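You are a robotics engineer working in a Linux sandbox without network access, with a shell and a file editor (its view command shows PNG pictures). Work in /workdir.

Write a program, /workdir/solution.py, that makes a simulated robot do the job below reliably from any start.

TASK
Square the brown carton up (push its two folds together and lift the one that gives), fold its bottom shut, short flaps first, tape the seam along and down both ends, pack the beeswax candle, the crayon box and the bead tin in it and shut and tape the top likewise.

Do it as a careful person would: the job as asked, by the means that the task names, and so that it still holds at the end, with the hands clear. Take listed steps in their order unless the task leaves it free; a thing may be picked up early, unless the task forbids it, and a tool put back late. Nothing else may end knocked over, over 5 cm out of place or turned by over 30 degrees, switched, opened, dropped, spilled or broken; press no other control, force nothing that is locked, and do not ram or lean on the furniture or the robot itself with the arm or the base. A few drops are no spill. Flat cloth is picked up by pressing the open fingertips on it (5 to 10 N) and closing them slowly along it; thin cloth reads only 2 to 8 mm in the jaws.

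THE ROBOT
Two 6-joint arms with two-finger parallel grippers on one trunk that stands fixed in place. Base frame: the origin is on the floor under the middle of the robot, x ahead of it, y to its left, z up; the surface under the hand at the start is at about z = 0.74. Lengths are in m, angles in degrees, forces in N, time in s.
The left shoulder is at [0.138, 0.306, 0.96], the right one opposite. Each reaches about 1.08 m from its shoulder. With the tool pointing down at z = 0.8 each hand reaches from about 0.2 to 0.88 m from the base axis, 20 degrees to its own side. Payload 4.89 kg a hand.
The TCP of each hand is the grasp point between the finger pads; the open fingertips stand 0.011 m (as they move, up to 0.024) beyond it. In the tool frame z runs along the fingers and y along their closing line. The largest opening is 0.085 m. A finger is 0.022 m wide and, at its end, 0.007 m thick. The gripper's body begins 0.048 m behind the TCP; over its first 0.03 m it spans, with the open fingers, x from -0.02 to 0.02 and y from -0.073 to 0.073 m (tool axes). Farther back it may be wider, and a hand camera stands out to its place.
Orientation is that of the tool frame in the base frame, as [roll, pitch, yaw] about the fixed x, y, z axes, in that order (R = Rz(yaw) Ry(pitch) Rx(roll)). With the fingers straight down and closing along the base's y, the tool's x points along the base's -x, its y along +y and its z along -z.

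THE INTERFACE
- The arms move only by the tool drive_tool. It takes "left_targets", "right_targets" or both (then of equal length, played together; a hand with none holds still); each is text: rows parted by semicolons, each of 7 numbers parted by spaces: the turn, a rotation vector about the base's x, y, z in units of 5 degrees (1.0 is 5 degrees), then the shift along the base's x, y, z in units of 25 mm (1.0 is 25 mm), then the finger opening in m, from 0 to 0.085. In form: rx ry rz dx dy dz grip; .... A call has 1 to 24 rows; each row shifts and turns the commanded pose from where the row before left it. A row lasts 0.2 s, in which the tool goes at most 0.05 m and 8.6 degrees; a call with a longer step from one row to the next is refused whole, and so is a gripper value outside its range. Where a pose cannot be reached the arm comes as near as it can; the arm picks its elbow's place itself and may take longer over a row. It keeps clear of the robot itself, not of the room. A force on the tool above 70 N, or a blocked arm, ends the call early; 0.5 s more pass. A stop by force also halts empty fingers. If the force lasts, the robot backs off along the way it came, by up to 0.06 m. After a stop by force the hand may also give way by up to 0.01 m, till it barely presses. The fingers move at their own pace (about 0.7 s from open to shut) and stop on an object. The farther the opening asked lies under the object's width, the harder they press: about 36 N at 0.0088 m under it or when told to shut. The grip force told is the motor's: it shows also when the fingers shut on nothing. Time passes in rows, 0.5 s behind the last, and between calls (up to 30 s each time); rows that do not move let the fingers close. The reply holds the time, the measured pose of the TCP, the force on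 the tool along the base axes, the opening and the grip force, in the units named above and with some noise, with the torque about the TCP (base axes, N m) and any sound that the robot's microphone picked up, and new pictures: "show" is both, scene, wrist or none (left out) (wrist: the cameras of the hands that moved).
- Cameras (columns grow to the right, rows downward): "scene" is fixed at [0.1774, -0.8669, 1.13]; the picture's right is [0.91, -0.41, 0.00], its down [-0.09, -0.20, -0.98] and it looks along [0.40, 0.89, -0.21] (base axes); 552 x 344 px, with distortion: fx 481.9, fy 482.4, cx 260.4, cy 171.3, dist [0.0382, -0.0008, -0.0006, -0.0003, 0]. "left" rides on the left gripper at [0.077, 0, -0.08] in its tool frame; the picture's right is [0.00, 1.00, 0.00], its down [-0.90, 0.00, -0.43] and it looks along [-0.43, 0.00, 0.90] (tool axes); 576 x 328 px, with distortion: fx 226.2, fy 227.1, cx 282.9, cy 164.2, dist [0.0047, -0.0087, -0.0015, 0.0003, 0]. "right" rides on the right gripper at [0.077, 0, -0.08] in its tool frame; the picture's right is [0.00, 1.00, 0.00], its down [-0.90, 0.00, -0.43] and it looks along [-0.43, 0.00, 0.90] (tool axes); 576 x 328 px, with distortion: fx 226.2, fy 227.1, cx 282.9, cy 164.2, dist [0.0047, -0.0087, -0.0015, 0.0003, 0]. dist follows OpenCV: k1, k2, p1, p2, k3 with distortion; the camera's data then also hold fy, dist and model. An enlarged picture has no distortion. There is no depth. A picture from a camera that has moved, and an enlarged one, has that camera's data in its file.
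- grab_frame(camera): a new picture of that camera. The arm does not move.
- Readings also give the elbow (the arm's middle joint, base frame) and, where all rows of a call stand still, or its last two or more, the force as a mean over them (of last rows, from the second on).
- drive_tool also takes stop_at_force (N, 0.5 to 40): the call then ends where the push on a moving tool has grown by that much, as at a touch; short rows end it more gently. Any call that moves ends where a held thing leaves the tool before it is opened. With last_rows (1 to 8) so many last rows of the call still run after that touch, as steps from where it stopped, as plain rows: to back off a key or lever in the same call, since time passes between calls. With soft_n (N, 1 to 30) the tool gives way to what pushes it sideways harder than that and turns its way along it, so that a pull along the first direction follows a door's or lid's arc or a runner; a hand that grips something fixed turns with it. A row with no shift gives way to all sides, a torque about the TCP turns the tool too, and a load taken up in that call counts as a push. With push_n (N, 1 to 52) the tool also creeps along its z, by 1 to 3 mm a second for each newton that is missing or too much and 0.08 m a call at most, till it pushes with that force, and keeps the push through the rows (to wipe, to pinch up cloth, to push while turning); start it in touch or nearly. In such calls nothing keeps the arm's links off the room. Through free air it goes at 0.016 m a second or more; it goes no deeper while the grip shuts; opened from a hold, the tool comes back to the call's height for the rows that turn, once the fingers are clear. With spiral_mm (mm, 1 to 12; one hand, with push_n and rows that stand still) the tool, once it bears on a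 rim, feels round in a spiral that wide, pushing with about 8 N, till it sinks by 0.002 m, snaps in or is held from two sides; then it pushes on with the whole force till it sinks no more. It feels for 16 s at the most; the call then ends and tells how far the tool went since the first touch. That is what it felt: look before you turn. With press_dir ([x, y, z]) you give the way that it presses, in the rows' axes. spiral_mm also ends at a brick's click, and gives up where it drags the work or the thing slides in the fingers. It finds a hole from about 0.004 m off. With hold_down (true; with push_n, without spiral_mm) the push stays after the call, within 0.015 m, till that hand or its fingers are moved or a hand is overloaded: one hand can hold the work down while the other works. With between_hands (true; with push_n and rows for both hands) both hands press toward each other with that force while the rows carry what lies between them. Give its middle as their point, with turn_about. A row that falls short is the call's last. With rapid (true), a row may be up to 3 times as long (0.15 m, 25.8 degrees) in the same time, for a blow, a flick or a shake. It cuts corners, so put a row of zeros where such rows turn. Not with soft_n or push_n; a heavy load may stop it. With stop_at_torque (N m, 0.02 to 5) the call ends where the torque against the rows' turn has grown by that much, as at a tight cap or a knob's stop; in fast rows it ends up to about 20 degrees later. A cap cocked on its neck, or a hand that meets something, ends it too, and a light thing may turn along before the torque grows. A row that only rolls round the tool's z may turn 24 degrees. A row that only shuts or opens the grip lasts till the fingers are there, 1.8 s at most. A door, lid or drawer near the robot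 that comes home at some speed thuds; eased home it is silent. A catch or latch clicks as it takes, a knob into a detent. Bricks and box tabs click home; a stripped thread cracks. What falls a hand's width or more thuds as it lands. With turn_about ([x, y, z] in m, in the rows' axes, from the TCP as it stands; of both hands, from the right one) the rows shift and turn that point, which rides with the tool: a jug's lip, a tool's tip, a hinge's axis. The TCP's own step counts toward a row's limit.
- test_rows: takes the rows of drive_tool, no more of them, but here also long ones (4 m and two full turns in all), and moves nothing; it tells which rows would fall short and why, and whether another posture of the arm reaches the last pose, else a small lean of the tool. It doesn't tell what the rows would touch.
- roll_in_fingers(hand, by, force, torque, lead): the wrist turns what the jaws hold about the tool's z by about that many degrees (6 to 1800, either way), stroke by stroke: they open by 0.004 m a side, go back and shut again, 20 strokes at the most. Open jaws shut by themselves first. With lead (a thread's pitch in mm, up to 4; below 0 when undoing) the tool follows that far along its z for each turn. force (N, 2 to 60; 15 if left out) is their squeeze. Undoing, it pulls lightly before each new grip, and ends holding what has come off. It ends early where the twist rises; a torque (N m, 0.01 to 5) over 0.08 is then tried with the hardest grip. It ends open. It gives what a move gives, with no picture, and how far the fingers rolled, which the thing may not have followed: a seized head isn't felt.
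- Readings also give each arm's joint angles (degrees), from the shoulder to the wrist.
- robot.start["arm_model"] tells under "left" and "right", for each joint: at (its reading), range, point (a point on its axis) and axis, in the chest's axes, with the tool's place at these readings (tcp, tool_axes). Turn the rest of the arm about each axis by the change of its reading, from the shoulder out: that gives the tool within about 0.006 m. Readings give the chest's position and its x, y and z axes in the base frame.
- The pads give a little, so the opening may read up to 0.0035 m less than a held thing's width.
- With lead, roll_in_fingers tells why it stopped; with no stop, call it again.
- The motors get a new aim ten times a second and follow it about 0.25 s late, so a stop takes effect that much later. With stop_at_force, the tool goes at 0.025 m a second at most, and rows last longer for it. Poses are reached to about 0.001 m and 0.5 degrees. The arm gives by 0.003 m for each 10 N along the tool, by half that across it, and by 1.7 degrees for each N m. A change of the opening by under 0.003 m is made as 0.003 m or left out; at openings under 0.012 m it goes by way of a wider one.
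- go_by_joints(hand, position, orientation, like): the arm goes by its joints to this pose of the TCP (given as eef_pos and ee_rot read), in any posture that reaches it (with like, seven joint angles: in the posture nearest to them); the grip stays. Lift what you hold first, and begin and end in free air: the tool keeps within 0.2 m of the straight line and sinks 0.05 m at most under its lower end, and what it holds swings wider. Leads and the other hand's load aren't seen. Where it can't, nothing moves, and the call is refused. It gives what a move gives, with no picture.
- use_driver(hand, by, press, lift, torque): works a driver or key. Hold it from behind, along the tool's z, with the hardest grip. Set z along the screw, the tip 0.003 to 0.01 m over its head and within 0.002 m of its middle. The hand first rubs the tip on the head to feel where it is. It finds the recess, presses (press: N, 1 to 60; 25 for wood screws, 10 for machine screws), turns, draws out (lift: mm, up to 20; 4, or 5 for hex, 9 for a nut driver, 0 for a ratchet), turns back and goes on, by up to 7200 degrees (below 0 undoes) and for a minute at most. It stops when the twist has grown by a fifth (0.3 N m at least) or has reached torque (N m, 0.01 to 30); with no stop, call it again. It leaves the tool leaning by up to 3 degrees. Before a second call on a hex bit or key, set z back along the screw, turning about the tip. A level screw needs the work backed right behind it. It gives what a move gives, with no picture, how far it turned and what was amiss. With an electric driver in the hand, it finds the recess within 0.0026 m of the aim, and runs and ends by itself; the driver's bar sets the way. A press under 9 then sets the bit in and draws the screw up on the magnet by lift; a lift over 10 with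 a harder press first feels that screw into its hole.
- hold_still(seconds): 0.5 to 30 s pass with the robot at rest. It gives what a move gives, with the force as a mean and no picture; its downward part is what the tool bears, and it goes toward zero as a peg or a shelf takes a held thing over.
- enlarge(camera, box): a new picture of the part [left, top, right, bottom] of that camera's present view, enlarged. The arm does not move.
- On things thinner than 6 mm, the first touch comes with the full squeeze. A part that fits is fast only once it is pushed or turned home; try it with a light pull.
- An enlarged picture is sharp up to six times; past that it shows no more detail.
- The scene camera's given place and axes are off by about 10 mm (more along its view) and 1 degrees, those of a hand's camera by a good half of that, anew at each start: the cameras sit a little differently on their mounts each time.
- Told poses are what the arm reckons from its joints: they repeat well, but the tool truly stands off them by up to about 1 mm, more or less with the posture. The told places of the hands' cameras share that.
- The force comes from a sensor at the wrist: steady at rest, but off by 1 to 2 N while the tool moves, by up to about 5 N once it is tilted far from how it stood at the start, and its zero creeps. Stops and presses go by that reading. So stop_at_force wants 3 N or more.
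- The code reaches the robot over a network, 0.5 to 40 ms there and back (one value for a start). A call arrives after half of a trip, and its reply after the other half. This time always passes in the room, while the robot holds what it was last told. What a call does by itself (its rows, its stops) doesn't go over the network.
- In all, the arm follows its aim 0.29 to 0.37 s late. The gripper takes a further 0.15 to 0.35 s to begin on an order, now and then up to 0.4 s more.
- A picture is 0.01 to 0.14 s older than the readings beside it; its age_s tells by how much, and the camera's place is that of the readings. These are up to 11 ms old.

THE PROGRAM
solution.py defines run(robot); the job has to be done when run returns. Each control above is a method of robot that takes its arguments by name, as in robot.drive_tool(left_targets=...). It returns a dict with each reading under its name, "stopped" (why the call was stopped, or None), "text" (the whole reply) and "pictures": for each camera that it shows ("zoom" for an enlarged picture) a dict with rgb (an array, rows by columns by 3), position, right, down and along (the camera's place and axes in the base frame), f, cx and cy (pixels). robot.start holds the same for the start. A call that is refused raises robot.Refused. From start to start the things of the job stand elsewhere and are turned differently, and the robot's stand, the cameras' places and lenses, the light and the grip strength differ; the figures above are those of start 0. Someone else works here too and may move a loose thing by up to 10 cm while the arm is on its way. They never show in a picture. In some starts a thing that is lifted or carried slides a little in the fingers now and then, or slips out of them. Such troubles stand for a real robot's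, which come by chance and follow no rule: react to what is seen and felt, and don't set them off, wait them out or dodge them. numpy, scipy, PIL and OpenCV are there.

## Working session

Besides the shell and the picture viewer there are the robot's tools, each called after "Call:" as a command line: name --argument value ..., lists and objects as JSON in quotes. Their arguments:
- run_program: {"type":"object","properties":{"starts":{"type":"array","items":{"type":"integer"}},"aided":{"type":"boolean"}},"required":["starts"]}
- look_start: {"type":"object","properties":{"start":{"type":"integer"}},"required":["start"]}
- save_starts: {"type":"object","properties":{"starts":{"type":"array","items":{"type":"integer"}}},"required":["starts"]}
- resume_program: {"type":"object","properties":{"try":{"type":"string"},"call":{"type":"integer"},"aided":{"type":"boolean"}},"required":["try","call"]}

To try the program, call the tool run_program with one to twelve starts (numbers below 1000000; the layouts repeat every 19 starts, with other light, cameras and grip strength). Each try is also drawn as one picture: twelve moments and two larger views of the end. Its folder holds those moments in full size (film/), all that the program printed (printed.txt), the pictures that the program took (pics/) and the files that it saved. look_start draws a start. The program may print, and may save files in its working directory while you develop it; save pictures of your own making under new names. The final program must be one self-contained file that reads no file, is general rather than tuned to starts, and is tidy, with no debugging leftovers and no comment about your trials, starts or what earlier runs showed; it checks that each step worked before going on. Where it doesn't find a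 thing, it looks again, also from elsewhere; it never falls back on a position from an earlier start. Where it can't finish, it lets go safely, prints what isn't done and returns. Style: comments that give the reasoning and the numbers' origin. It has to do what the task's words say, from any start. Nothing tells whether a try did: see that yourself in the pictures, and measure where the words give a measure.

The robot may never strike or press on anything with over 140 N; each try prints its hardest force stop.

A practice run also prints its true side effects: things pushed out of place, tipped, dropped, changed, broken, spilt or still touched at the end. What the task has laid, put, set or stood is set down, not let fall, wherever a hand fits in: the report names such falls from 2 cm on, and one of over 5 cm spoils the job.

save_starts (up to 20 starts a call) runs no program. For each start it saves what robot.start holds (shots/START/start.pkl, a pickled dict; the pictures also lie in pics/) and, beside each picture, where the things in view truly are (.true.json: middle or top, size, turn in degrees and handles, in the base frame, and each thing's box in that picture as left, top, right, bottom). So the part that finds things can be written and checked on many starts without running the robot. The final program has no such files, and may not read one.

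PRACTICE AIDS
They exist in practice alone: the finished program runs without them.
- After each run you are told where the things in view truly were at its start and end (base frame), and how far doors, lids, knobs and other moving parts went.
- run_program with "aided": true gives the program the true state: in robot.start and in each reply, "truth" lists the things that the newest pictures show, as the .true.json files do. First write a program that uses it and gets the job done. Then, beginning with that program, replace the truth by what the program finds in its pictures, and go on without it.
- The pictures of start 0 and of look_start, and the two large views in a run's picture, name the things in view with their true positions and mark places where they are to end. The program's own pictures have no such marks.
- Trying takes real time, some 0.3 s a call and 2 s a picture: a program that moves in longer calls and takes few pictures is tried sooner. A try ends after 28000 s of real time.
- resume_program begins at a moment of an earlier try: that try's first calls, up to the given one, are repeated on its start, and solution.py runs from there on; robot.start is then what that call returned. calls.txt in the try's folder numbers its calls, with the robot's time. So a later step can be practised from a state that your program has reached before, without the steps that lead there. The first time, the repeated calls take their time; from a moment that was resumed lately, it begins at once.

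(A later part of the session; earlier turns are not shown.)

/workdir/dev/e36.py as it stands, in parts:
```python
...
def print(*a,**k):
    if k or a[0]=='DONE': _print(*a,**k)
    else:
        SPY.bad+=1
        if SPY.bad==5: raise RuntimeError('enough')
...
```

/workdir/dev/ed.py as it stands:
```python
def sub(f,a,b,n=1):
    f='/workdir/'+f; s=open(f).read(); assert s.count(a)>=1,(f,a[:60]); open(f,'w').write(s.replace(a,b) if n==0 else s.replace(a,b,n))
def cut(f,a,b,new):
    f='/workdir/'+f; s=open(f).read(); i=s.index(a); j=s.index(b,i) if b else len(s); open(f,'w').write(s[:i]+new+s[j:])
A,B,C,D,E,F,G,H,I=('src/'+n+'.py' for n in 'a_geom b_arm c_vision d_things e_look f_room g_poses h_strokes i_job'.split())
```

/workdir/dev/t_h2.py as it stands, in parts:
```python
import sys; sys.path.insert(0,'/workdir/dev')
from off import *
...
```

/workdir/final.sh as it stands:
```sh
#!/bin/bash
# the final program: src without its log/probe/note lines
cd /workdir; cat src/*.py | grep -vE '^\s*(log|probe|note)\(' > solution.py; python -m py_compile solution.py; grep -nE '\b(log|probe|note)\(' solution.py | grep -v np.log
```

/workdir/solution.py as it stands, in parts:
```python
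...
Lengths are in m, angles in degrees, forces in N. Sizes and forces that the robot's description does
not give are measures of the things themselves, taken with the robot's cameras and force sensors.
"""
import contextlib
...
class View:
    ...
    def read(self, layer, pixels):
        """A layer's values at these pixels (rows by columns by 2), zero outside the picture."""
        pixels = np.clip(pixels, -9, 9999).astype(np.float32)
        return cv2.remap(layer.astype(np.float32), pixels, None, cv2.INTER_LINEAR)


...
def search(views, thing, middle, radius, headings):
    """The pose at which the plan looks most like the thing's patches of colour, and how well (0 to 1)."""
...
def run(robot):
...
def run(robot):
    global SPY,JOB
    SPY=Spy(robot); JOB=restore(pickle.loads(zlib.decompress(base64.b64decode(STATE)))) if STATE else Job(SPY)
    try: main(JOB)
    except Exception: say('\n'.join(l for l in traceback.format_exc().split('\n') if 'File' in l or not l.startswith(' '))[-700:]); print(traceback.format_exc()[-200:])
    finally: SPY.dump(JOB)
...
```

View /workdir/m.png

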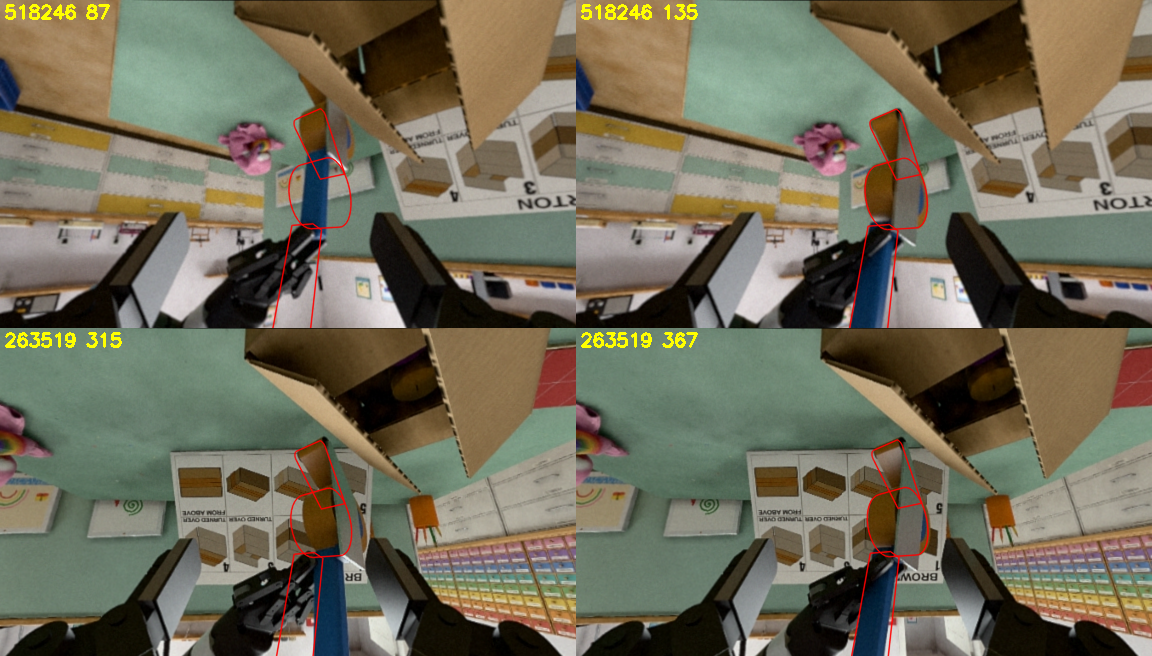

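```bash
cd /workdir && cat > /tmp/ed5.py <<'EOF'
import sys; sys.path.insert(0,'/workdir/dev')
from ed import *
sub(A,"""not give are measures of the things themselves, taken with the robot's cameras and force sensors.
""","""not give are measured properties of the things themselves; no place on the table is assumed.
""")
EOF
python /tmp/ed5.py; ./final.sh; python - <<'EOF'
import re,ast
s=open('/workdir/solution.py').read(); L=s.split('\n')
print(len(L),'lines; longest',max(map(len,L)))
print('triple blanks',[i for i in range(3,len(L)) if not any(x.strip() for x in L[i-2:i+1])])
print('blank in body',[i for i in range(2,len(L)) if not L[i-1].strip() and not L[i-2].strip() and L[i].startswith(' ')])
for i,l in enumerate(L):
    if re.search(r'\b(truth|open\(|pickle|debug|TODO|trial|tried|earlier|run[s ]|starts?\b|layout|import os)',l): print(i+1,l.strip()[:130])
t=ast.parse(s)
for f in ast.walk(t):
    if isinstance(f,ast.FunctionDef):
        st={x.id for x in ast.walk(f) if isinstance(x,ast.Name) and isinstance(x.ctx,ast.Store)}|{a.arg for a in f.args.args}
        ld={x.id for x in ast.walk(f) if isinstance(x,ast.Name) and isinstance(x.ctx,ast.Load)}
        for v in st-ld-{'_','self'}: print('unused local',f.name,v)
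EOF
sed -n 1,24p solution.py; tail -22 solution.py; md5sum solution.py; cp solution.py dev/final_079.py
```

```text
1949 lines; longest 125
triple blanks []
blank in body []
106 # Link lengths, offsets and joint ranges are those of robot.start['arm_model'].
186 self.robot, self.reading = robot, robot.start
438 def fit(views, model, start, spread, reaches=(10, 6, 3, 2)):
442 inside it than around it. spread tells how far each number may well be off at the start.
445 numbers, spread = np.array(start, float), np.array(spread, float)
469 def gaps(trial):
470 points = np.concatenate([s for s, _ in model(trial)])
480 numbers -= spread * np.linalg.solve(normal, slopes.T @ (trust * gap) + (numbers - start) / spread)
525 # The flat carton: x runs from its left fold to its right one. The flaps are 4 mm narrower than the walls.
531 # The tape gun lies on its side: x runs from the handle's end to the roller, the roll is to the left.
652 self.cameras = {hand: Camera(robot.start['pictures'][hand]) for hand in HANDS}
653 self.first = [View(robot.start['pictures'][hand], self.cameras[hand]) for hand in HANDS]
680 starts = {hand: np.array(self.robot.start[hand + '_eef_pos']) for hand in HANDS}
681 facing = heading(np.cross(starts['left'] - starts['right'], Z))
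683 views += self.look_from(**{hand: self.viewpoint(hand, starts[hand] + shift, 0, 0.5, facing) for hand in HANDS})
684 found = {t: search(views, t, sum(starts.values()) / 2, 0.75, t.headings) for t in (FLAT, GUN, TIN)}
712 start = np.concatenate([np.zeros(12)] + [place[:3] for place in places.values()])
714 numbers, confirmed = fit(views, scene, start, spread, (16, 12, 9, 6, 4, 3, 2))
968 """Model of the held gun: its handle, its roll, and the tape that runs from there round the roller."""
1145 """Both hands' poses at the start and at the end of each stroke."""
1317 """A thing that has turned in the fingers hangs lower, so the hand feels its way down from the start."""
1451 start, end = here - 0.035 * level(here[2] + 90), self.site + 0.075 * level(self.site[2] + 90)
1453 self.come_to(start, down)
1457 self.play(start, [down, pairs(0.01, [folds(0, 0, -0.007)])], rest=2)
1459 self.play(start, [pairs(0.004, [folds(0, 0, 0.0085)])], rest=2)
1460 self.check_squeeze(start, idle, 10, 35)
1461 self.play(start, [pairs(0.01, [folds(angle, 0, squeeze) for angle, squeeze in (
1463 self.check_squeeze(start, idle, 5, 30)
1464 rows = [on(start + (end - start) * share, list(folds(*row))) for share, *row in (
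1477 found, confirmed = max((fit(views, model, start, [0.015, 0.015, 5, *spread])
1478 for start in (expected, sweep(views, model, expected, 0.12))), key=lambda f: f[1])
1505 A close view shows few of its edges, which other places may fit as well; so the old place is tried first.
"""Set a flat carton up, tape its bottom, pack three things in it, and shut and tape its top.

The hand cameras are calibrated on the things' known sizes. Each thing is found by its colours and then
measured by fitting its outline. A model of the arms and a map of the table choose the place to work.
The carton is squared between both hands and rolled over between them, so that the end to be shut is up;
the right hand works the tape gun while the left one holds the flaps down. Each step is checked in
pictures and done again if it has not worked, also after a thing has slipped or has been moved.

Lengths are in m, angles in degrees, forces in N. Sizes and forces that the robot's description does
not give are measured properties of the things themselves; no place on the table is assumed.
"""
import contextlib
import itertools
import re
from functools import partial

import cv2
import numpy as np
from scipy.spatial.transform import Rotation

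X, Y, Z = np.eye(3)
TABLE = 0.74            # height of the work surface, from the robot's description
HANDS = ('left', 'right')
OTHER = {'left': 'right', 'right': 'left'}
    def do(self, name, action, worked):
        for _ in range(5):
            self.attempt(name, action)
            if self.attempt(name, worked):
                return
        raise Failed('five attempts have failed')


def run(robot):
    job = Job(robot)
    steps = job.steps()
    try:
        while steps:
            job.do(*steps[0])
            del steps[0]
        print('The carton is packed, and taped at its bottom and its top.')
    except Exception as reason:         # whatever it is, the hands must not stay loaded
        print(f'Given up: {reason}. Not done: {"; ".join(name for name, *_ in steps)}.')
        job.recover()
    if job.site is not None:
        with contextlib.suppress(Failed):
            job.park(*HANDS)
4e4efa2120d422a0ff8063ca1c654b70  solution.py
```

```bash
cd /workdir && md5sum solution.py dev/final_079.py && wc -l solution.py && ls runs | tail -3 && python3 -c "
for s in [2001,2002,2003,2004,2005,2006,2007,2008,2009,2010,2011,2012,2013,2014,2015,2016,2017,2018,2019]: print(s, s%19)"
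```

```text
4e4efa2120d422a0ff8063ca1c654b70  solution.py
4e4efa2120d422a0ff8063ca1c654b70  dev/final_079.py
1948 solution.py
078_start860412
078_start91238
078_start999101
2001 6
2002 7
2003 8
2004 9
2005 10
2006 11
2007 12
2008 13
2009 14
2010 15
2011 16
2012 17
2013 18
2014 0
2015 1
2016 2
2017 3
2018 4
2019 5
```

```bash
cd /workdir && sed -n 1,330p solution.py
```

```text
"""Set a flat carton up, tape its bottom, pack three things in it, and shut and tape its top.

The hand cameras are calibrated on the things' known sizes. Each thing is found by its colours and then
measured by fitting its outline. A model of the arms and a map of the table choose the place to work.
The carton is squared between both hands and rolled over between them, so that the end to be shut is up;
the right hand works the tape gun while the left one holds the flaps down. Each step is checked in
pictures and done again if it has not worked, also after a thing has slipped or has been moved.

Lengths are in m, angles in degrees, forces in N. Sizes and forces that the robot's description does
not give are measured properties of the things themselves; no place on the table is assumed.
"""
import contextlib
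import itertools
import re
from functools import partial

import cv2
import numpy as np
from scipy.spatial.transform import Rotation

X, Y, Z = np.eye(3)
TABLE = 0.74            # height of the work surface, from the robot's description
HANDS = ('left', 'right')
OTHER = {'left': 'right', 'right': 'left'}


class Failed(Exception):
    """A step that could not be finished."""


class OutOfReach(Failed):
    """A hand that has fallen short of its goal."""


class Slipped(Failed):
    """A thing that has left the fingers."""


def unit(v):
    v = np.asarray(v, float)
    return v / np.linalg.norm(v)


def cos(deg):
    return np.cos(np.radians(deg))


def sin(deg):
    return np.sin(np.radians(deg))


def wrap(deg):
    return (deg + 180) % 360 - 180


def heading(v):
    return np.degrees(np.arctan2(v[1], v[0]))


def level(deg):
    """The level unit vector with this heading."""
    return np.array([cos(deg), sin(deg), 0.0])


def turn(axis, deg):
    return Rotation.from_rotvec(unit(axis) * np.radians(deg)).as_matrix()


def ramp(x, low, high):
    return np.clip((x - low) / (high - low), 0, 1)


def tool(z, x):
    """Tool orientation with the fingers along z and the camera's side towards x."""
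    z = unit(z)
    x = unit(x - z * (x @ z))
    return np.column_stack([x, np.cross(z, x), z])


def leaning(towards, deg):
    """Fingers down, their tips swung by deg to a level direction; the camera is on the other side."""
    return tool(sin(deg) * towards - cos(deg) * Z, -towards)


def placed(pose, points):
    """Points of a thing that stands at pose = (x, y, heading), in the base frame."""
    c, s = cos(pose[2]), sin(pose[2])
    return np.asarray(points) @ np.array([[c, s, 0], [-s, c, 0], [0, 0, 1]]) + [pose[0], pose[1], TABLE]


def all_placed(poses, points):
    """The same for many poses at once."""
    turns = Rotation.from_euler('z', poses[:, 2:], degrees=True).as_matrix()
    return np.einsum('fij,nj->fni', turns, points) + (poses * [1, 1, 0] + TABLE * Z)[:, None]


def box(xs, ys, zs):
    return np.array(list(itertools.product(xs, ys, zs)), float)


def drum(x, y, radius, zs):
    return np.array([[x + radius * cos(a), y + radius * sin(a), z] for a in range(0, 360, 10) for z in zs])


# ---------------------------------------------------------------- the arms
# Link lengths, offsets and joint ranges are those of robot.start['arm_model'].

SIDE = {'left': 1, 'right': -1}
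BASE = {hand: np.array([0.06, 0.42 * side, 0.96]) for hand, side in SIDE.items()}


def tip(opening):
    """How far the fingertips stand beyond the TCP; they swing forward as they shut."""
    return np.interp(opening, (0, 0.03, 0.05, 0.07, 0.085), (0.024, 0.0235, 0.021, 0.016, 0.011))


def posture(hand, p, R):
    """The arm at a tool pose, or at a stack of them.

    Returns how many degrees it keeps from its joints' ends, from full stretch and from a straight
    wrist (below 0: out of reach), the last joint's angle, and ten points along the arm from the wrist back.
    """
    def dot(a, b):
        return (a * b).sum(axis=-1)

    def flat_unit(angle):
        return np.stack([np.cos(angle), np.sin(angle), 0 * angle], axis=-1)

    side, x, z = -SIDE[hand], R[..., 0], R[..., 2]
    wrist = p - 0.242 * z
    w = wrist - BASE[hand]
    radius = np.hypot(w[..., 0], w[..., 1])
    pan = np.arctan2(w[..., 1], w[..., 0]) - side * np.arcsin(0.134 / np.maximum(radius, 0.134))
    out, across = flat_unit(pan), flat_unit(pan + np.pi / 2)
    link = np.cross(z, across) + 1e-9
    link /= np.linalg.norm(link, axis=-1, keepdims=True)
    r, h = dot(w - 0.1 * link, out), (w - 0.1 * link)[..., 2]
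    bend = (r * r + h * h - 0.425 ** 2 - 0.392 ** 2) / (2 * 0.425 * 0.392)
    elbow = np.arccos(np.clip(bend, -1, 1))
    shoulder = np.arctan2(r, h) - np.arctan2(0.392 * np.sin(elbow), 0.425 + 0.392 * np.cos(elbow))
    pitch = (np.degrees(shoulder + elbow - np.arctan2(-link[..., 2], dot(link, out))) + 76) % 360 - 76
    swing = np.degrees(np.arccos(np.clip(side * dot(z, across), -1, 1)))
    roll = np.degrees(np.arctan2(dot(np.cross(x, link), z), -dot(link, x)))
    elbow = np.degrees(elbow) - 100 * np.maximum(bend - 1, 0)
    spare = np.min([elbow - 10, 2 * (158 - elbow), 400 * (radius - 0.17), pitch + 60, 267 - pitch,
                    swing - 5, 175 - swing, 172 - np.abs(roll)], axis=0)
    offset, upper = side * 0.134 * across, 0.425 * (np.sin(shoulder)[..., None] * out + np.cos(shoulder)[..., None] * Z)
    forearm_end = wrist - 0.1 * link - offset
    balls = [wrist, wrist - 0.1 * link] + [forearm_end + (BASE[hand] + upper - forearm_end) * k for k in (0, 0.3, 0.6)]
    balls += [BASE[hand] + offset + upper * k for k in (0.91, 0.6, 0.33, 0)] + [BASE[hand] + 0 * upper]
    return spare, roll, np.stack(balls, axis=-2)


def slack(hand, p, R):
    return posture(hand, p, R)[0]


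def between(a, b, share):
    rotation = Rotation.from_matrix(b[1] @ a[1].T).as_rotvec()
    return a[0] + (b[0] - a[0]) * share, Rotation.from_rotvec(rotation * share).as_matrix() @ a[1]


def apart(a, b):
    """Distance and angle between two poses."""
    return np.linalg.norm(b[0] - a[0]), np.degrees(Rotation.from_matrix(b[1] @ a[1].T).magnitude())


def even_way(hand, a, b):
    """Rows on the straight way from a to b along which the last joint turns evenly, not through its end."""
    first, last = (posture(hand, *pose[:2])[1] for pose in (a, b))
    axis = np.cross(a[1][:, 2], b[1][:, 2])
    swing = np.degrees(np.arctan2(np.linalg.norm(axis), a[1][:, 2] @ b[1][:, 2]))
    way = [a]
    for share in np.arange(1, 13) / 12:
        p, R = a[0] + (b[0] - a[0]) * share, turn(axis + 1e-12, swing * share) @ a[1]
        way.append((p, R @ turn(Z, first + (last - first) * share - posture(hand, p, R)[1])))
    steps = np.cumsum([0] + [max(d / 0.045, angle / 8, 1e-6) for d, angle in map(apart, way, way[1:])])
    marks = np.interp(np.linspace(0, steps[-1], int(steps[-1] * 1.05) + 2)[1:-1], steps, range(13))
    return [(*between(way[int(m)], way[int(m) + 1], m % 1), b[2]) for m in marks] + [b]


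class Arms:
    """Moves the hands through goals (position, orientation, opening) given in the base frame."""

    def __init__(self, robot):
        self.robot, self.reading = robot, robot.start
        self.aim = {hand: (*self.pose(hand), 0.085) for hand in HANDS}
        self.loads = {}         # for a hand that carries something: that thing, and the pose that puts it back
        self.rips = 0           # how often tape has been heard to come off the roll

    def pose(self, hand):
        return (np.array(self.reading[hand + '_eef_pos']),
                Rotation.from_euler('xyz', self.reading[hand + '_ee_rot'], degrees=True).as_matrix())

    def force(self, hand):
        return np.array(self.reading[hand + '_ft_force'])

    def width(self, hand):
        return self.reading[hand + '_gripper_width']

    def holds(self, hand):
        return self.width(hand) > self.aim[hand][2] + 0.002

    def take_pose(self, hand):
        self.aim[hand] = (*self.pose(hand), self.aim[hand][2])

    def move(self, speed=0.045, spin=8.0, rest=0, **named):
        """Take the named hands through their goals in step, at most speed (m) and spin (degrees) a row.

        Other named arguments go to drive_tool. Returns True if the move ended at a touch. The robot also
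        stops when a hand leaves a thing that it merely pressed, and an arm that gives way to the other
        one falls a little short; then the move is taken up again.
        """
        goals = {hand: named.pop(hand) for hand in HANDS if hand in named}
        goals = {hand: g if isinstance(g, list) else [g] for hand, g in goals.items()}
        count = max(map(len, goals.values()))
        left = [{hand: g[min(k, len(g) - 1)] for hand, g in goals.items()} for k in range(count)]
        left, retries = left + left[-1:] * rest, 2
        while left:
            rows, now = [], {hand: self.aim[hand] for hand in goals}
            for k, goal in enumerate(left):
                steps = max(max(d / speed, angle / spin) for d, angle in (apart(now[h], goal[h]) for h in goals))
                steps = max(1, int(np.ceil(steps - 1e-6)))
                rows += [(k + (i == steps), {h: (*between(now[h], goal[h], i / steps), goal[h][2]) for h in goals})
                         for i in range(1, steps + 1)]
                now = goal
            rows = rows[:24]
            stopped = self.drive([row for _, row in rows], named)
            if stopped and self.loads:
                self.reading = self.robot.hold_still(seconds=0.5)       # empty fingers shut meanwhile
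            for hand, (thing, _) in self.loads.items():
                if not self.holds(hand):
                    raise Slipped(f'the {thing.name} has slipped out of the fingers')
            short = {hand: apart(self.pose(hand), self.aim[hand]) for hand in goals
                     if hand + ' hand out of reach' in self.reading['text'] and self.off_aim(hand)}
            for hand in short:
                self.take_pose(hand)
            if short and (not retries or np.any(np.array(list(short.values())) > (0.02, 8))):
                raise OutOfReach(f'the {" and the ".join(short)} hand does not reach its goal')
            if short:
                left, retries = left[max(rows[-1][0] - 1, 0):], retries - 1
            elif not stopped:
                left = left[rows[-1][0]:]
            elif 'as much as was asked' in stopped:
                return True
            elif 'left the tool' not in stopped:
                raise Failed(stopped)
            else:
                row = re.search(r'row (\d+)', stopped)
                left = left[min(rows[int(row[1]) - 1 if row else -1][0], len(left) - 1):]

    def drive(self, rows, options):
        texts = {}
        for hand in rows[0]:
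            lines = []
            for row in rows:
                (p0, R0, _), (p, R, opening) = self.aim[hand], row[hand]
                step = np.r_[np.degrees(Rotation.from_matrix(R @ R0.T).as_rotvec()) / 5, (p - p0) / 0.025, opening]
                lines.append(' '.join(f'{v:.5f}' for v in step))
                self.aim[hand] = row[hand]
            texts[hand + '_targets'] = '; '.join(lines)
        self.reading = self.robot.drive_tool(**texts, **options)
        self.rips += len(re.findall(r'\brip\b', self.reading['text']))
        if self.reading['stopped']:         # a stop sets both hands' aims to where they are
            for hand in HANDS:
                self.take_pose(hand)
        return self.reading['stopped']

    def off_aim(self, hand):
        distance, angle = apart(self.pose(hand), self.aim[hand])
        return distance > 0.004 or angle > 1.5

    def travel(self, **goals):
        """Take the hands through free air, where they may have to turn far; one that falls short sets out anew."""
        for attempts_left in (2, 1, 0):
            try:
                return self.move(**{hand: even_way(hand, self.aim[hand], goals[hand]) for hand in goals})
            except OutOfReach:
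                if not attempts_left:
                    raise

    def set_opening(self, hand, opening):
        self.move(**{hand: (*self.aim[hand][:2], opening)}, rest=1)

    def rise(self, hand, height, speed=0.03):
        """Go straight up to this height over the table, or as far up as the arm reaches."""
        p, R, opening = self.aim[hand]
        by = max(np.linspace(max(TABLE + height - p[2], 0), 0, 12), key=lambda h: min(slack(hand, p + h * Z, R), 4))
        self.move(speed, **{hand: (p + by * Z, R, opening)})

# ---------------------------------------------------------------- pictures

class Camera:
    """A hand camera: its white balance, and how far it sits from its told place (shift, then turn, in its own axes)."""
    SPREAD = [0.008, 0.008, 0.015, 0.012, 0.012, 0.012]     # that error as the robot's description gives it, m and rad

    def __init__(self, picture):
        self.error = np.zeros(6)
        # The table fills much of the first picture; its red and blue are 0.82 and 0.87 of its green.
        rgb = cv2.GaussianBlur(picture['rgb'].astype(np.float32), (0, 0), 1) + 8
        red, green, blue = rgb.transpose(2, 0, 1)
        table = (green > 1.1 * red) & (green > blue) & (green > 60)
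        self.gains = np.ones(3, np.float32)
        if table.mean() > 0.03:
            self.gains[::2] = 0.82 / np.median((red / green)[table]), 0.87 / np.median((blue / green)[table])


class View:
    """One picture, freed of distortion and colour cast, with its colours sorted into classes."""

    def __init__(self, picture, camera):
        self.camera = camera
        self.told = np.array(picture['position']), np.column_stack([picture[k] for k in ('right', 'down', 'along')])
        self.lens = np.array([[picture['f'], 0, picture['cx']],
                              [0, picture.get('fy', picture['f']), picture['cy']], [0, 0, 1]])
        rgb = picture['rgb'].astype(np.float32)
        free = np.ones(rgb.shape[:2], np.float32)
        if picture.get('dist') is not None:
            rgb, free = (cv2.undistort(m, self.lens, np.array(picture['dist'], float)) for m in (rgb, free))
        self.rgb = rgb * camera.gains
        # The camera's own fingers come into the picture from below, no farther than 6 degrees
        # under its axis; there, whatever is near to black is taken for them.
        soft = cv2.GaussianBlur(self.rgb, (0, 0), 0.8)
        self.light = np.percentile(soft[..., 1], 75)
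        below = np.arange(len(rgb))[:, None] > picture['cy'] + 0.09 * picture['f']
        grey = np.ptp(soft, axis=2) < 0.15 * self.light
        own = below & grey & (soft.max(axis=2) < 0.42 * self.light)
        own = cv2.morphologyEx(np.uint8(own), cv2.MORPH_OPEN, np.ones((5, 5), np.uint8))
        self.free = (cv2.dilate(own, np.ones((17, 17), np.uint8)) == 0) & (free > 0.99)
        # Classes by the logarithms of red and blue over green, which shade leaves nearly as they are.
```

Call:
run_program --starts '[2003]' --aided false

```text
start 2003: the program ran to its end; ended at 1081 s after 559 calls; force stops 0; side effects: none; picture: runs/079_start2003/film.png
truly, at the start (base frame, m): brown carton middle [0.628, -0.371, 0.742], turned -134.0 degrees; beeswax candle middle [0.846, -0.241, 0.765], turned -34.0 degrees; brown carton inside top [0.596, -0.34, 0.818], turned -134.0 degrees; crayon box middle [0.895, -0.168, 0.763], turned -34.0 degrees; bead tin middle [0.944, -0.094, 0.763], turned -34.0 degrees; brown carton back wall middle [0.524, -0.478, 0.751], turned to 178.0 degrees (shut 90.0, open 0.0); brown carton back bottom flap middle [0.46, -0.416, 0.751], turned to 0.0 degrees (shut 90.0, open 0.0); brown carton right bottom flap middle [0.438, -0.444, 0.744], turned to -0.0 degrees (shut 90.0, open 0.0); brown carton back top flap middle [0.588, -0.54, 0.751], turned to 0.0 degrees (shut 90.0, open 0.0); blue tape gun middle [0.432, -0.628, 0.769], turned -48.0 degrees; brown carton front bottom flap middle [0.564, -0.309, 0.742], turned to 0.0 degrees (shut 90.0, open 0.0); brown carton left wall middle [0.653, -0.345, 0.748], turned to 2.0 degrees (shut 90.0, open 0.0); brown carton left bottom flap middle [0.592, -0.286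, 0.748], turned to 0.0 degrees (shut 90.0, open 0.0); brown carton front top flap middle [0.692, -0.432, 0.742], turned to 0.0 degrees (shut 90.0, open 0.0); brown carton left top flap middle [0.714, -0.405, 0.748], turned to 0.0 degrees (shut 90.0, open 0.0); leaflet middle [0.852, -0.637, 0.873], turned -129.0 degrees
truly, at the end (base frame, m): brown carton middle [0.653, -0.247, 0.792], turned -1.0 degrees; blue tape gun middle [0.46, -0.627, 0.769], turned -68.0 degrees; pink t-shirt middle [0.392, -0.897, 0.772], its own corners (two of the hem, then the upper outer ends) [[0.301, -0.844, 0.742], [0.353, -0.917, 0.741], [0.392, -0.999, 0.743], [0.431, -0.804, 0.741]], the middle of its top edge [0.483, -0.941, 0.749], 23% lying open
truly, parts that move: brown carton back wall turns from 90 (shut) to 0 (open) degrees: 178 at the start, 45 to 178 on the way, 92.6 at the end; brown carton back bottom flap turns from 90 (shut) to 0 (open) degrees: 0 at the start, 0 to 90.1 on the way, 90 at the end; brown carton right bottom flap turns from 90 (shut) to 0 (open) degrees: -0 at the start, -0 to 95.3 on the way, 89.7 at the end; brown carton back top flap turns from 90 (shut) to 0 (open) degrees: 0 at the start, 0 to 89.8 on the way, 89.7 at the end; brown carton front bottom flap turns from 90 (shut) to 0 (open) degrees: 0 at the start, -1.2 to 90.1 on the way, 90 at the end; brown carton left wall turns from 90 (shut) to 0 (open) degrees: 2 at the start, 2 to 135.1 on the way, 87.4 at the end; brown carton left bottom flap turns from 90 (shut) to 0 (open) degrees: 0 at the start, 0 to 96.1 on the way, 89.7 at the end; brown carton front top flap turns from 90 (shut) to 0 (open) degrees: 0 at the start, -1.4 to 90 on the way, 90 at the end
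tape the bottom: a hand does not meet the carton where it was seen
The carton is packed, and taped at its bottom and its top.
```

```bash
cd /workdir && md5sum solution.py && ls runs | tail -3 && cat runs/079_start2003/printed.txt && ls runs/079_start2003 runs/079_start2003/film && grep -n "does not meet the carton" solution.py
```

```text
4e4efa2120d422a0ff8063ca1c654b70  solution.py
078_start91238
078_start999101
079_start2003
tape the bottom: a hand does not meet the carton where it was seen
The carton is packed, and taped at its bottom and its top.
runs/079_start2003:
calls.txt
film
film.png
pics
printed.txt
solution.py

runs/079_start2003/film:
00_0s.png
01_47s.png
02_87s.png
03_135s.png
04_194s.png
05_273s.png
06_343s.png
07_477s.png
08_659s.png
09_815s.png
10_953s.png
11_1081s.png
1256:        raise Failed('a hand does not meet the carton where it was seen')
```

View /workdir/runs/079_start2003/film.png

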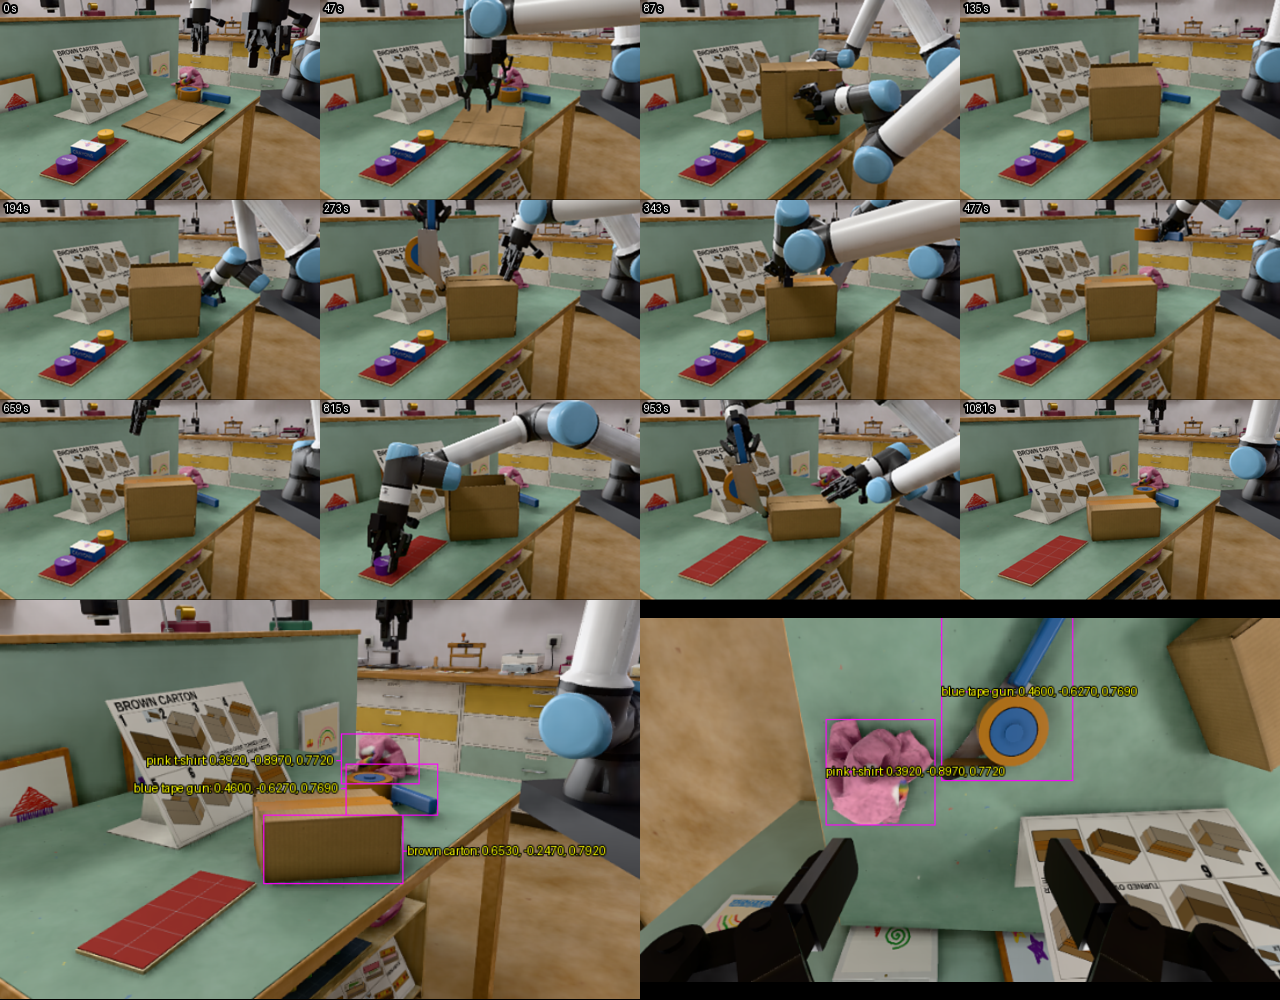

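```bash
cd /workdir && sed -n 1215,1330p solution.py
```

```text
    def come_to(self, frame, stroke):
        """Take both hands through free air to where a stroke begins."""
        self.arms.travel(**{hand: on(frame, way[0]) for hand, way in zip(HANDS, stroke[1:]) if way})

    def park(self, *hands):
        """Take hands well aside from the site."""
        sides = {hand: level(heading(self.site - BASE[hand]) + 50 * SIDE[hand]) for hand in hands}
        goals = {hand: (BASE[hand] + 0.47 * out + 0.15 * Z, leaning(out, 0), 0.085) for hand, out in sides.items()}
        if any(apart(self.arms.aim[hand], goal)[0] > 0.01 for hand, goal in goals.items()):
            self.arms.travel(**goals)

    def idle(self):
        """The force readings while nothing is touched; the sensors' zero creeps and changes with the tilt."""
        return {hand: self.arms.force(hand) for hand in HANDS}

    def push(self, hand, idle, direction):
        return (idle[hand] - self.arms.force(hand)) @ direction

    def check_squeeze(self, frame, idle, low, high):
        """Make sure that both hands press on what lies between them, and not too hard."""
        pushes = [self.push(hand, idle, -side * level(frame[2] + 90)) for hand, side in SIDE.items()]
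        if not low < min(pushes) <= max(pushes) < high:
            raise Failed('the carton does not lie between the hands as it should')

    def bear(self, force, first, idle, direction, **poses):
        """Make hands push in a direction with this force.

        poses[hand](f) is the pose that would push with f if all stood exactly where it was seen.
        Returns the f that it really takes for each hand.
        """
        told, missing, gain = (dict.fromkeys(poses, value) for value in (first, 0.0, 1.0))
        for _ in range(9):
            self.arms.move(0.004, rest=2, **{hand: poses[hand](told[hand]) for hand in poses})
            for hand in poses:
                before, missing[hand] = missing[hand], force - self.push(hand, idle, direction)
                if before * missing[hand] < 0:      # overshot
                    gain[hand] = 0.55
                told[hand] += gain[hand] * np.clip(missing[hand], -7, 7)
            if all(abs(m) < 0.4 + 0.12 * force for m in missing.values()):
                return told
        raise Failed('a hand does not meet the carton where it was seen')

    @staticmethod
    def above(hand, pose, height):
        """The pose at another height over the table, moved in or out as far as the arm's reach demands."""
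        p = pose[0] + (TABLE + height - pose[0][2]) * Z
        options = [p + by * level(heading(p - BASE[hand])) for by in sorted(np.arange(-0.15, 0.151, 0.01), key=abs)]
        return max(options, key=lambda p: min(slack(hand, p, pose[1]), 5)), pose[1], pose[2]

    def locate(self, thing):
        """Look at a thing with the nearer hand."""
        hand = min(HANDS, key=lambda hand: np.linalg.norm(self.places[thing][:2] - BASE[hand][:2]))
        self.park(OTHER[hand])
        self.lies[thing], self.places[thing], self.seen = self.eyes.locate(thing, hand, self.places[thing])

    def grip(self, thing, hand, grasp, height=HIGH):
        """Grip a thing that has just been located; grasp(place) is the hand's pose when it holds it.

        A second picture from close by shows if it still lies there, and sharpens the measure.
        """
        def short_of(pose, by, opening):
            return pose[0] + by * Z - 0.4 * by * pose[1][:, 2], pose[1], opening

        lie, wide = self.lies[thing], self.lies[thing].width + 0.026
        hover = short_of(grasp(self.places[thing]), 0.065, 0.085)
        self.park(OTHER[hand])
        self.arms.travel(**{hand: self.above(hand, hover, height)})
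        self.arms.move(0.035, **{hand: hover})
        view = self.eyes.look(hand)
        place, confirmed = self.eyes.measure([view], lie, self.places[thing])
        if confirmed < 0.45 or np.linalg.norm(place[:2] - self.places[thing][:2]) > 0.015:
            raise Failed(f'the {thing.name} is not where it was seen')
        self.places[thing] = self.eyes.measure([view, self.seen], lie, self.places[thing])[0]
        goal = grasp(self.places[thing])
        self.arms.move(0.02, **{hand: short_of(goal, 0.04, wide)})
        if self.arms.move(0.005, **{hand: short_of(goal, 0, wide)}, stop_at_force=6):
            raise Failed(f'the fingers do not get down beside the {thing.name}')
        self.arms.set_opening(hand, goal[2])
        if abs(self.arms.width(hand) - lie.width) > 0.004:
            self.arms.set_opening(hand, wide)
            raise Failed(f'the fingers have missed the {thing.name}')
        self.arms.loads[hand] = thing, goal

    def lower(self, hand, goal):
        """Let the hand down till what it holds rests; returns how much sooner than at the goal that was."""
        weight = 6 if self.arms.loads[hand][0] is GUN else 3
        touched = self.arms.move(0.005, stop_at_force=weight, **{hand: shifted(goal, -0.016 * Z)})
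        if not touched:
            raise Failed('a thing does not come to rest where it should')
        return self.arms.pose(hand)[0][2] - goal[0][2]

    def release(self, hand, opening):
        del self.arms.loads[hand]
        self.arms.set_opening(hand, opening)

    def carry(self, hand, goal, height=HIGH):
        """Carry a thing at a height to the open table; goal is the hand's pose when it lies there."""
        self.arms.travel(**{hand: self.above(hand, goal, height)})
        self.set_down(hand, goal)

    def set_down(self, hand, goal):
        """A thing that has turned in the fingers hangs lower, so the hand feels its way down from the start."""
        if not self.arms.move(0.03, stop_at_force=10, **{hand: shifted(goal, 0.034 * Z)}):
            self.lower(hand, goal)
        self.release(hand, min(self.lies[self.arms.loads[hand][0]].width + 0.032, 0.085))
        self.arms.move(0.015, **{hand: shifted(self.arms.aim[hand], -0.07 * goal[1][:, 2])})    # so that no finger hooks it
        self.arms.rise(hand, self.HIGH)

    def forget_load(self, hand):
        """Note where a thing has left a hand, to seek it there."""
        self.places[self.arms.loads.pop(hand)[0]][:2] = self.arms.pose(hand)[0][:2]

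    def recover(self):
        """After a mishap: draw the hands back, and put back what they still hold.
```

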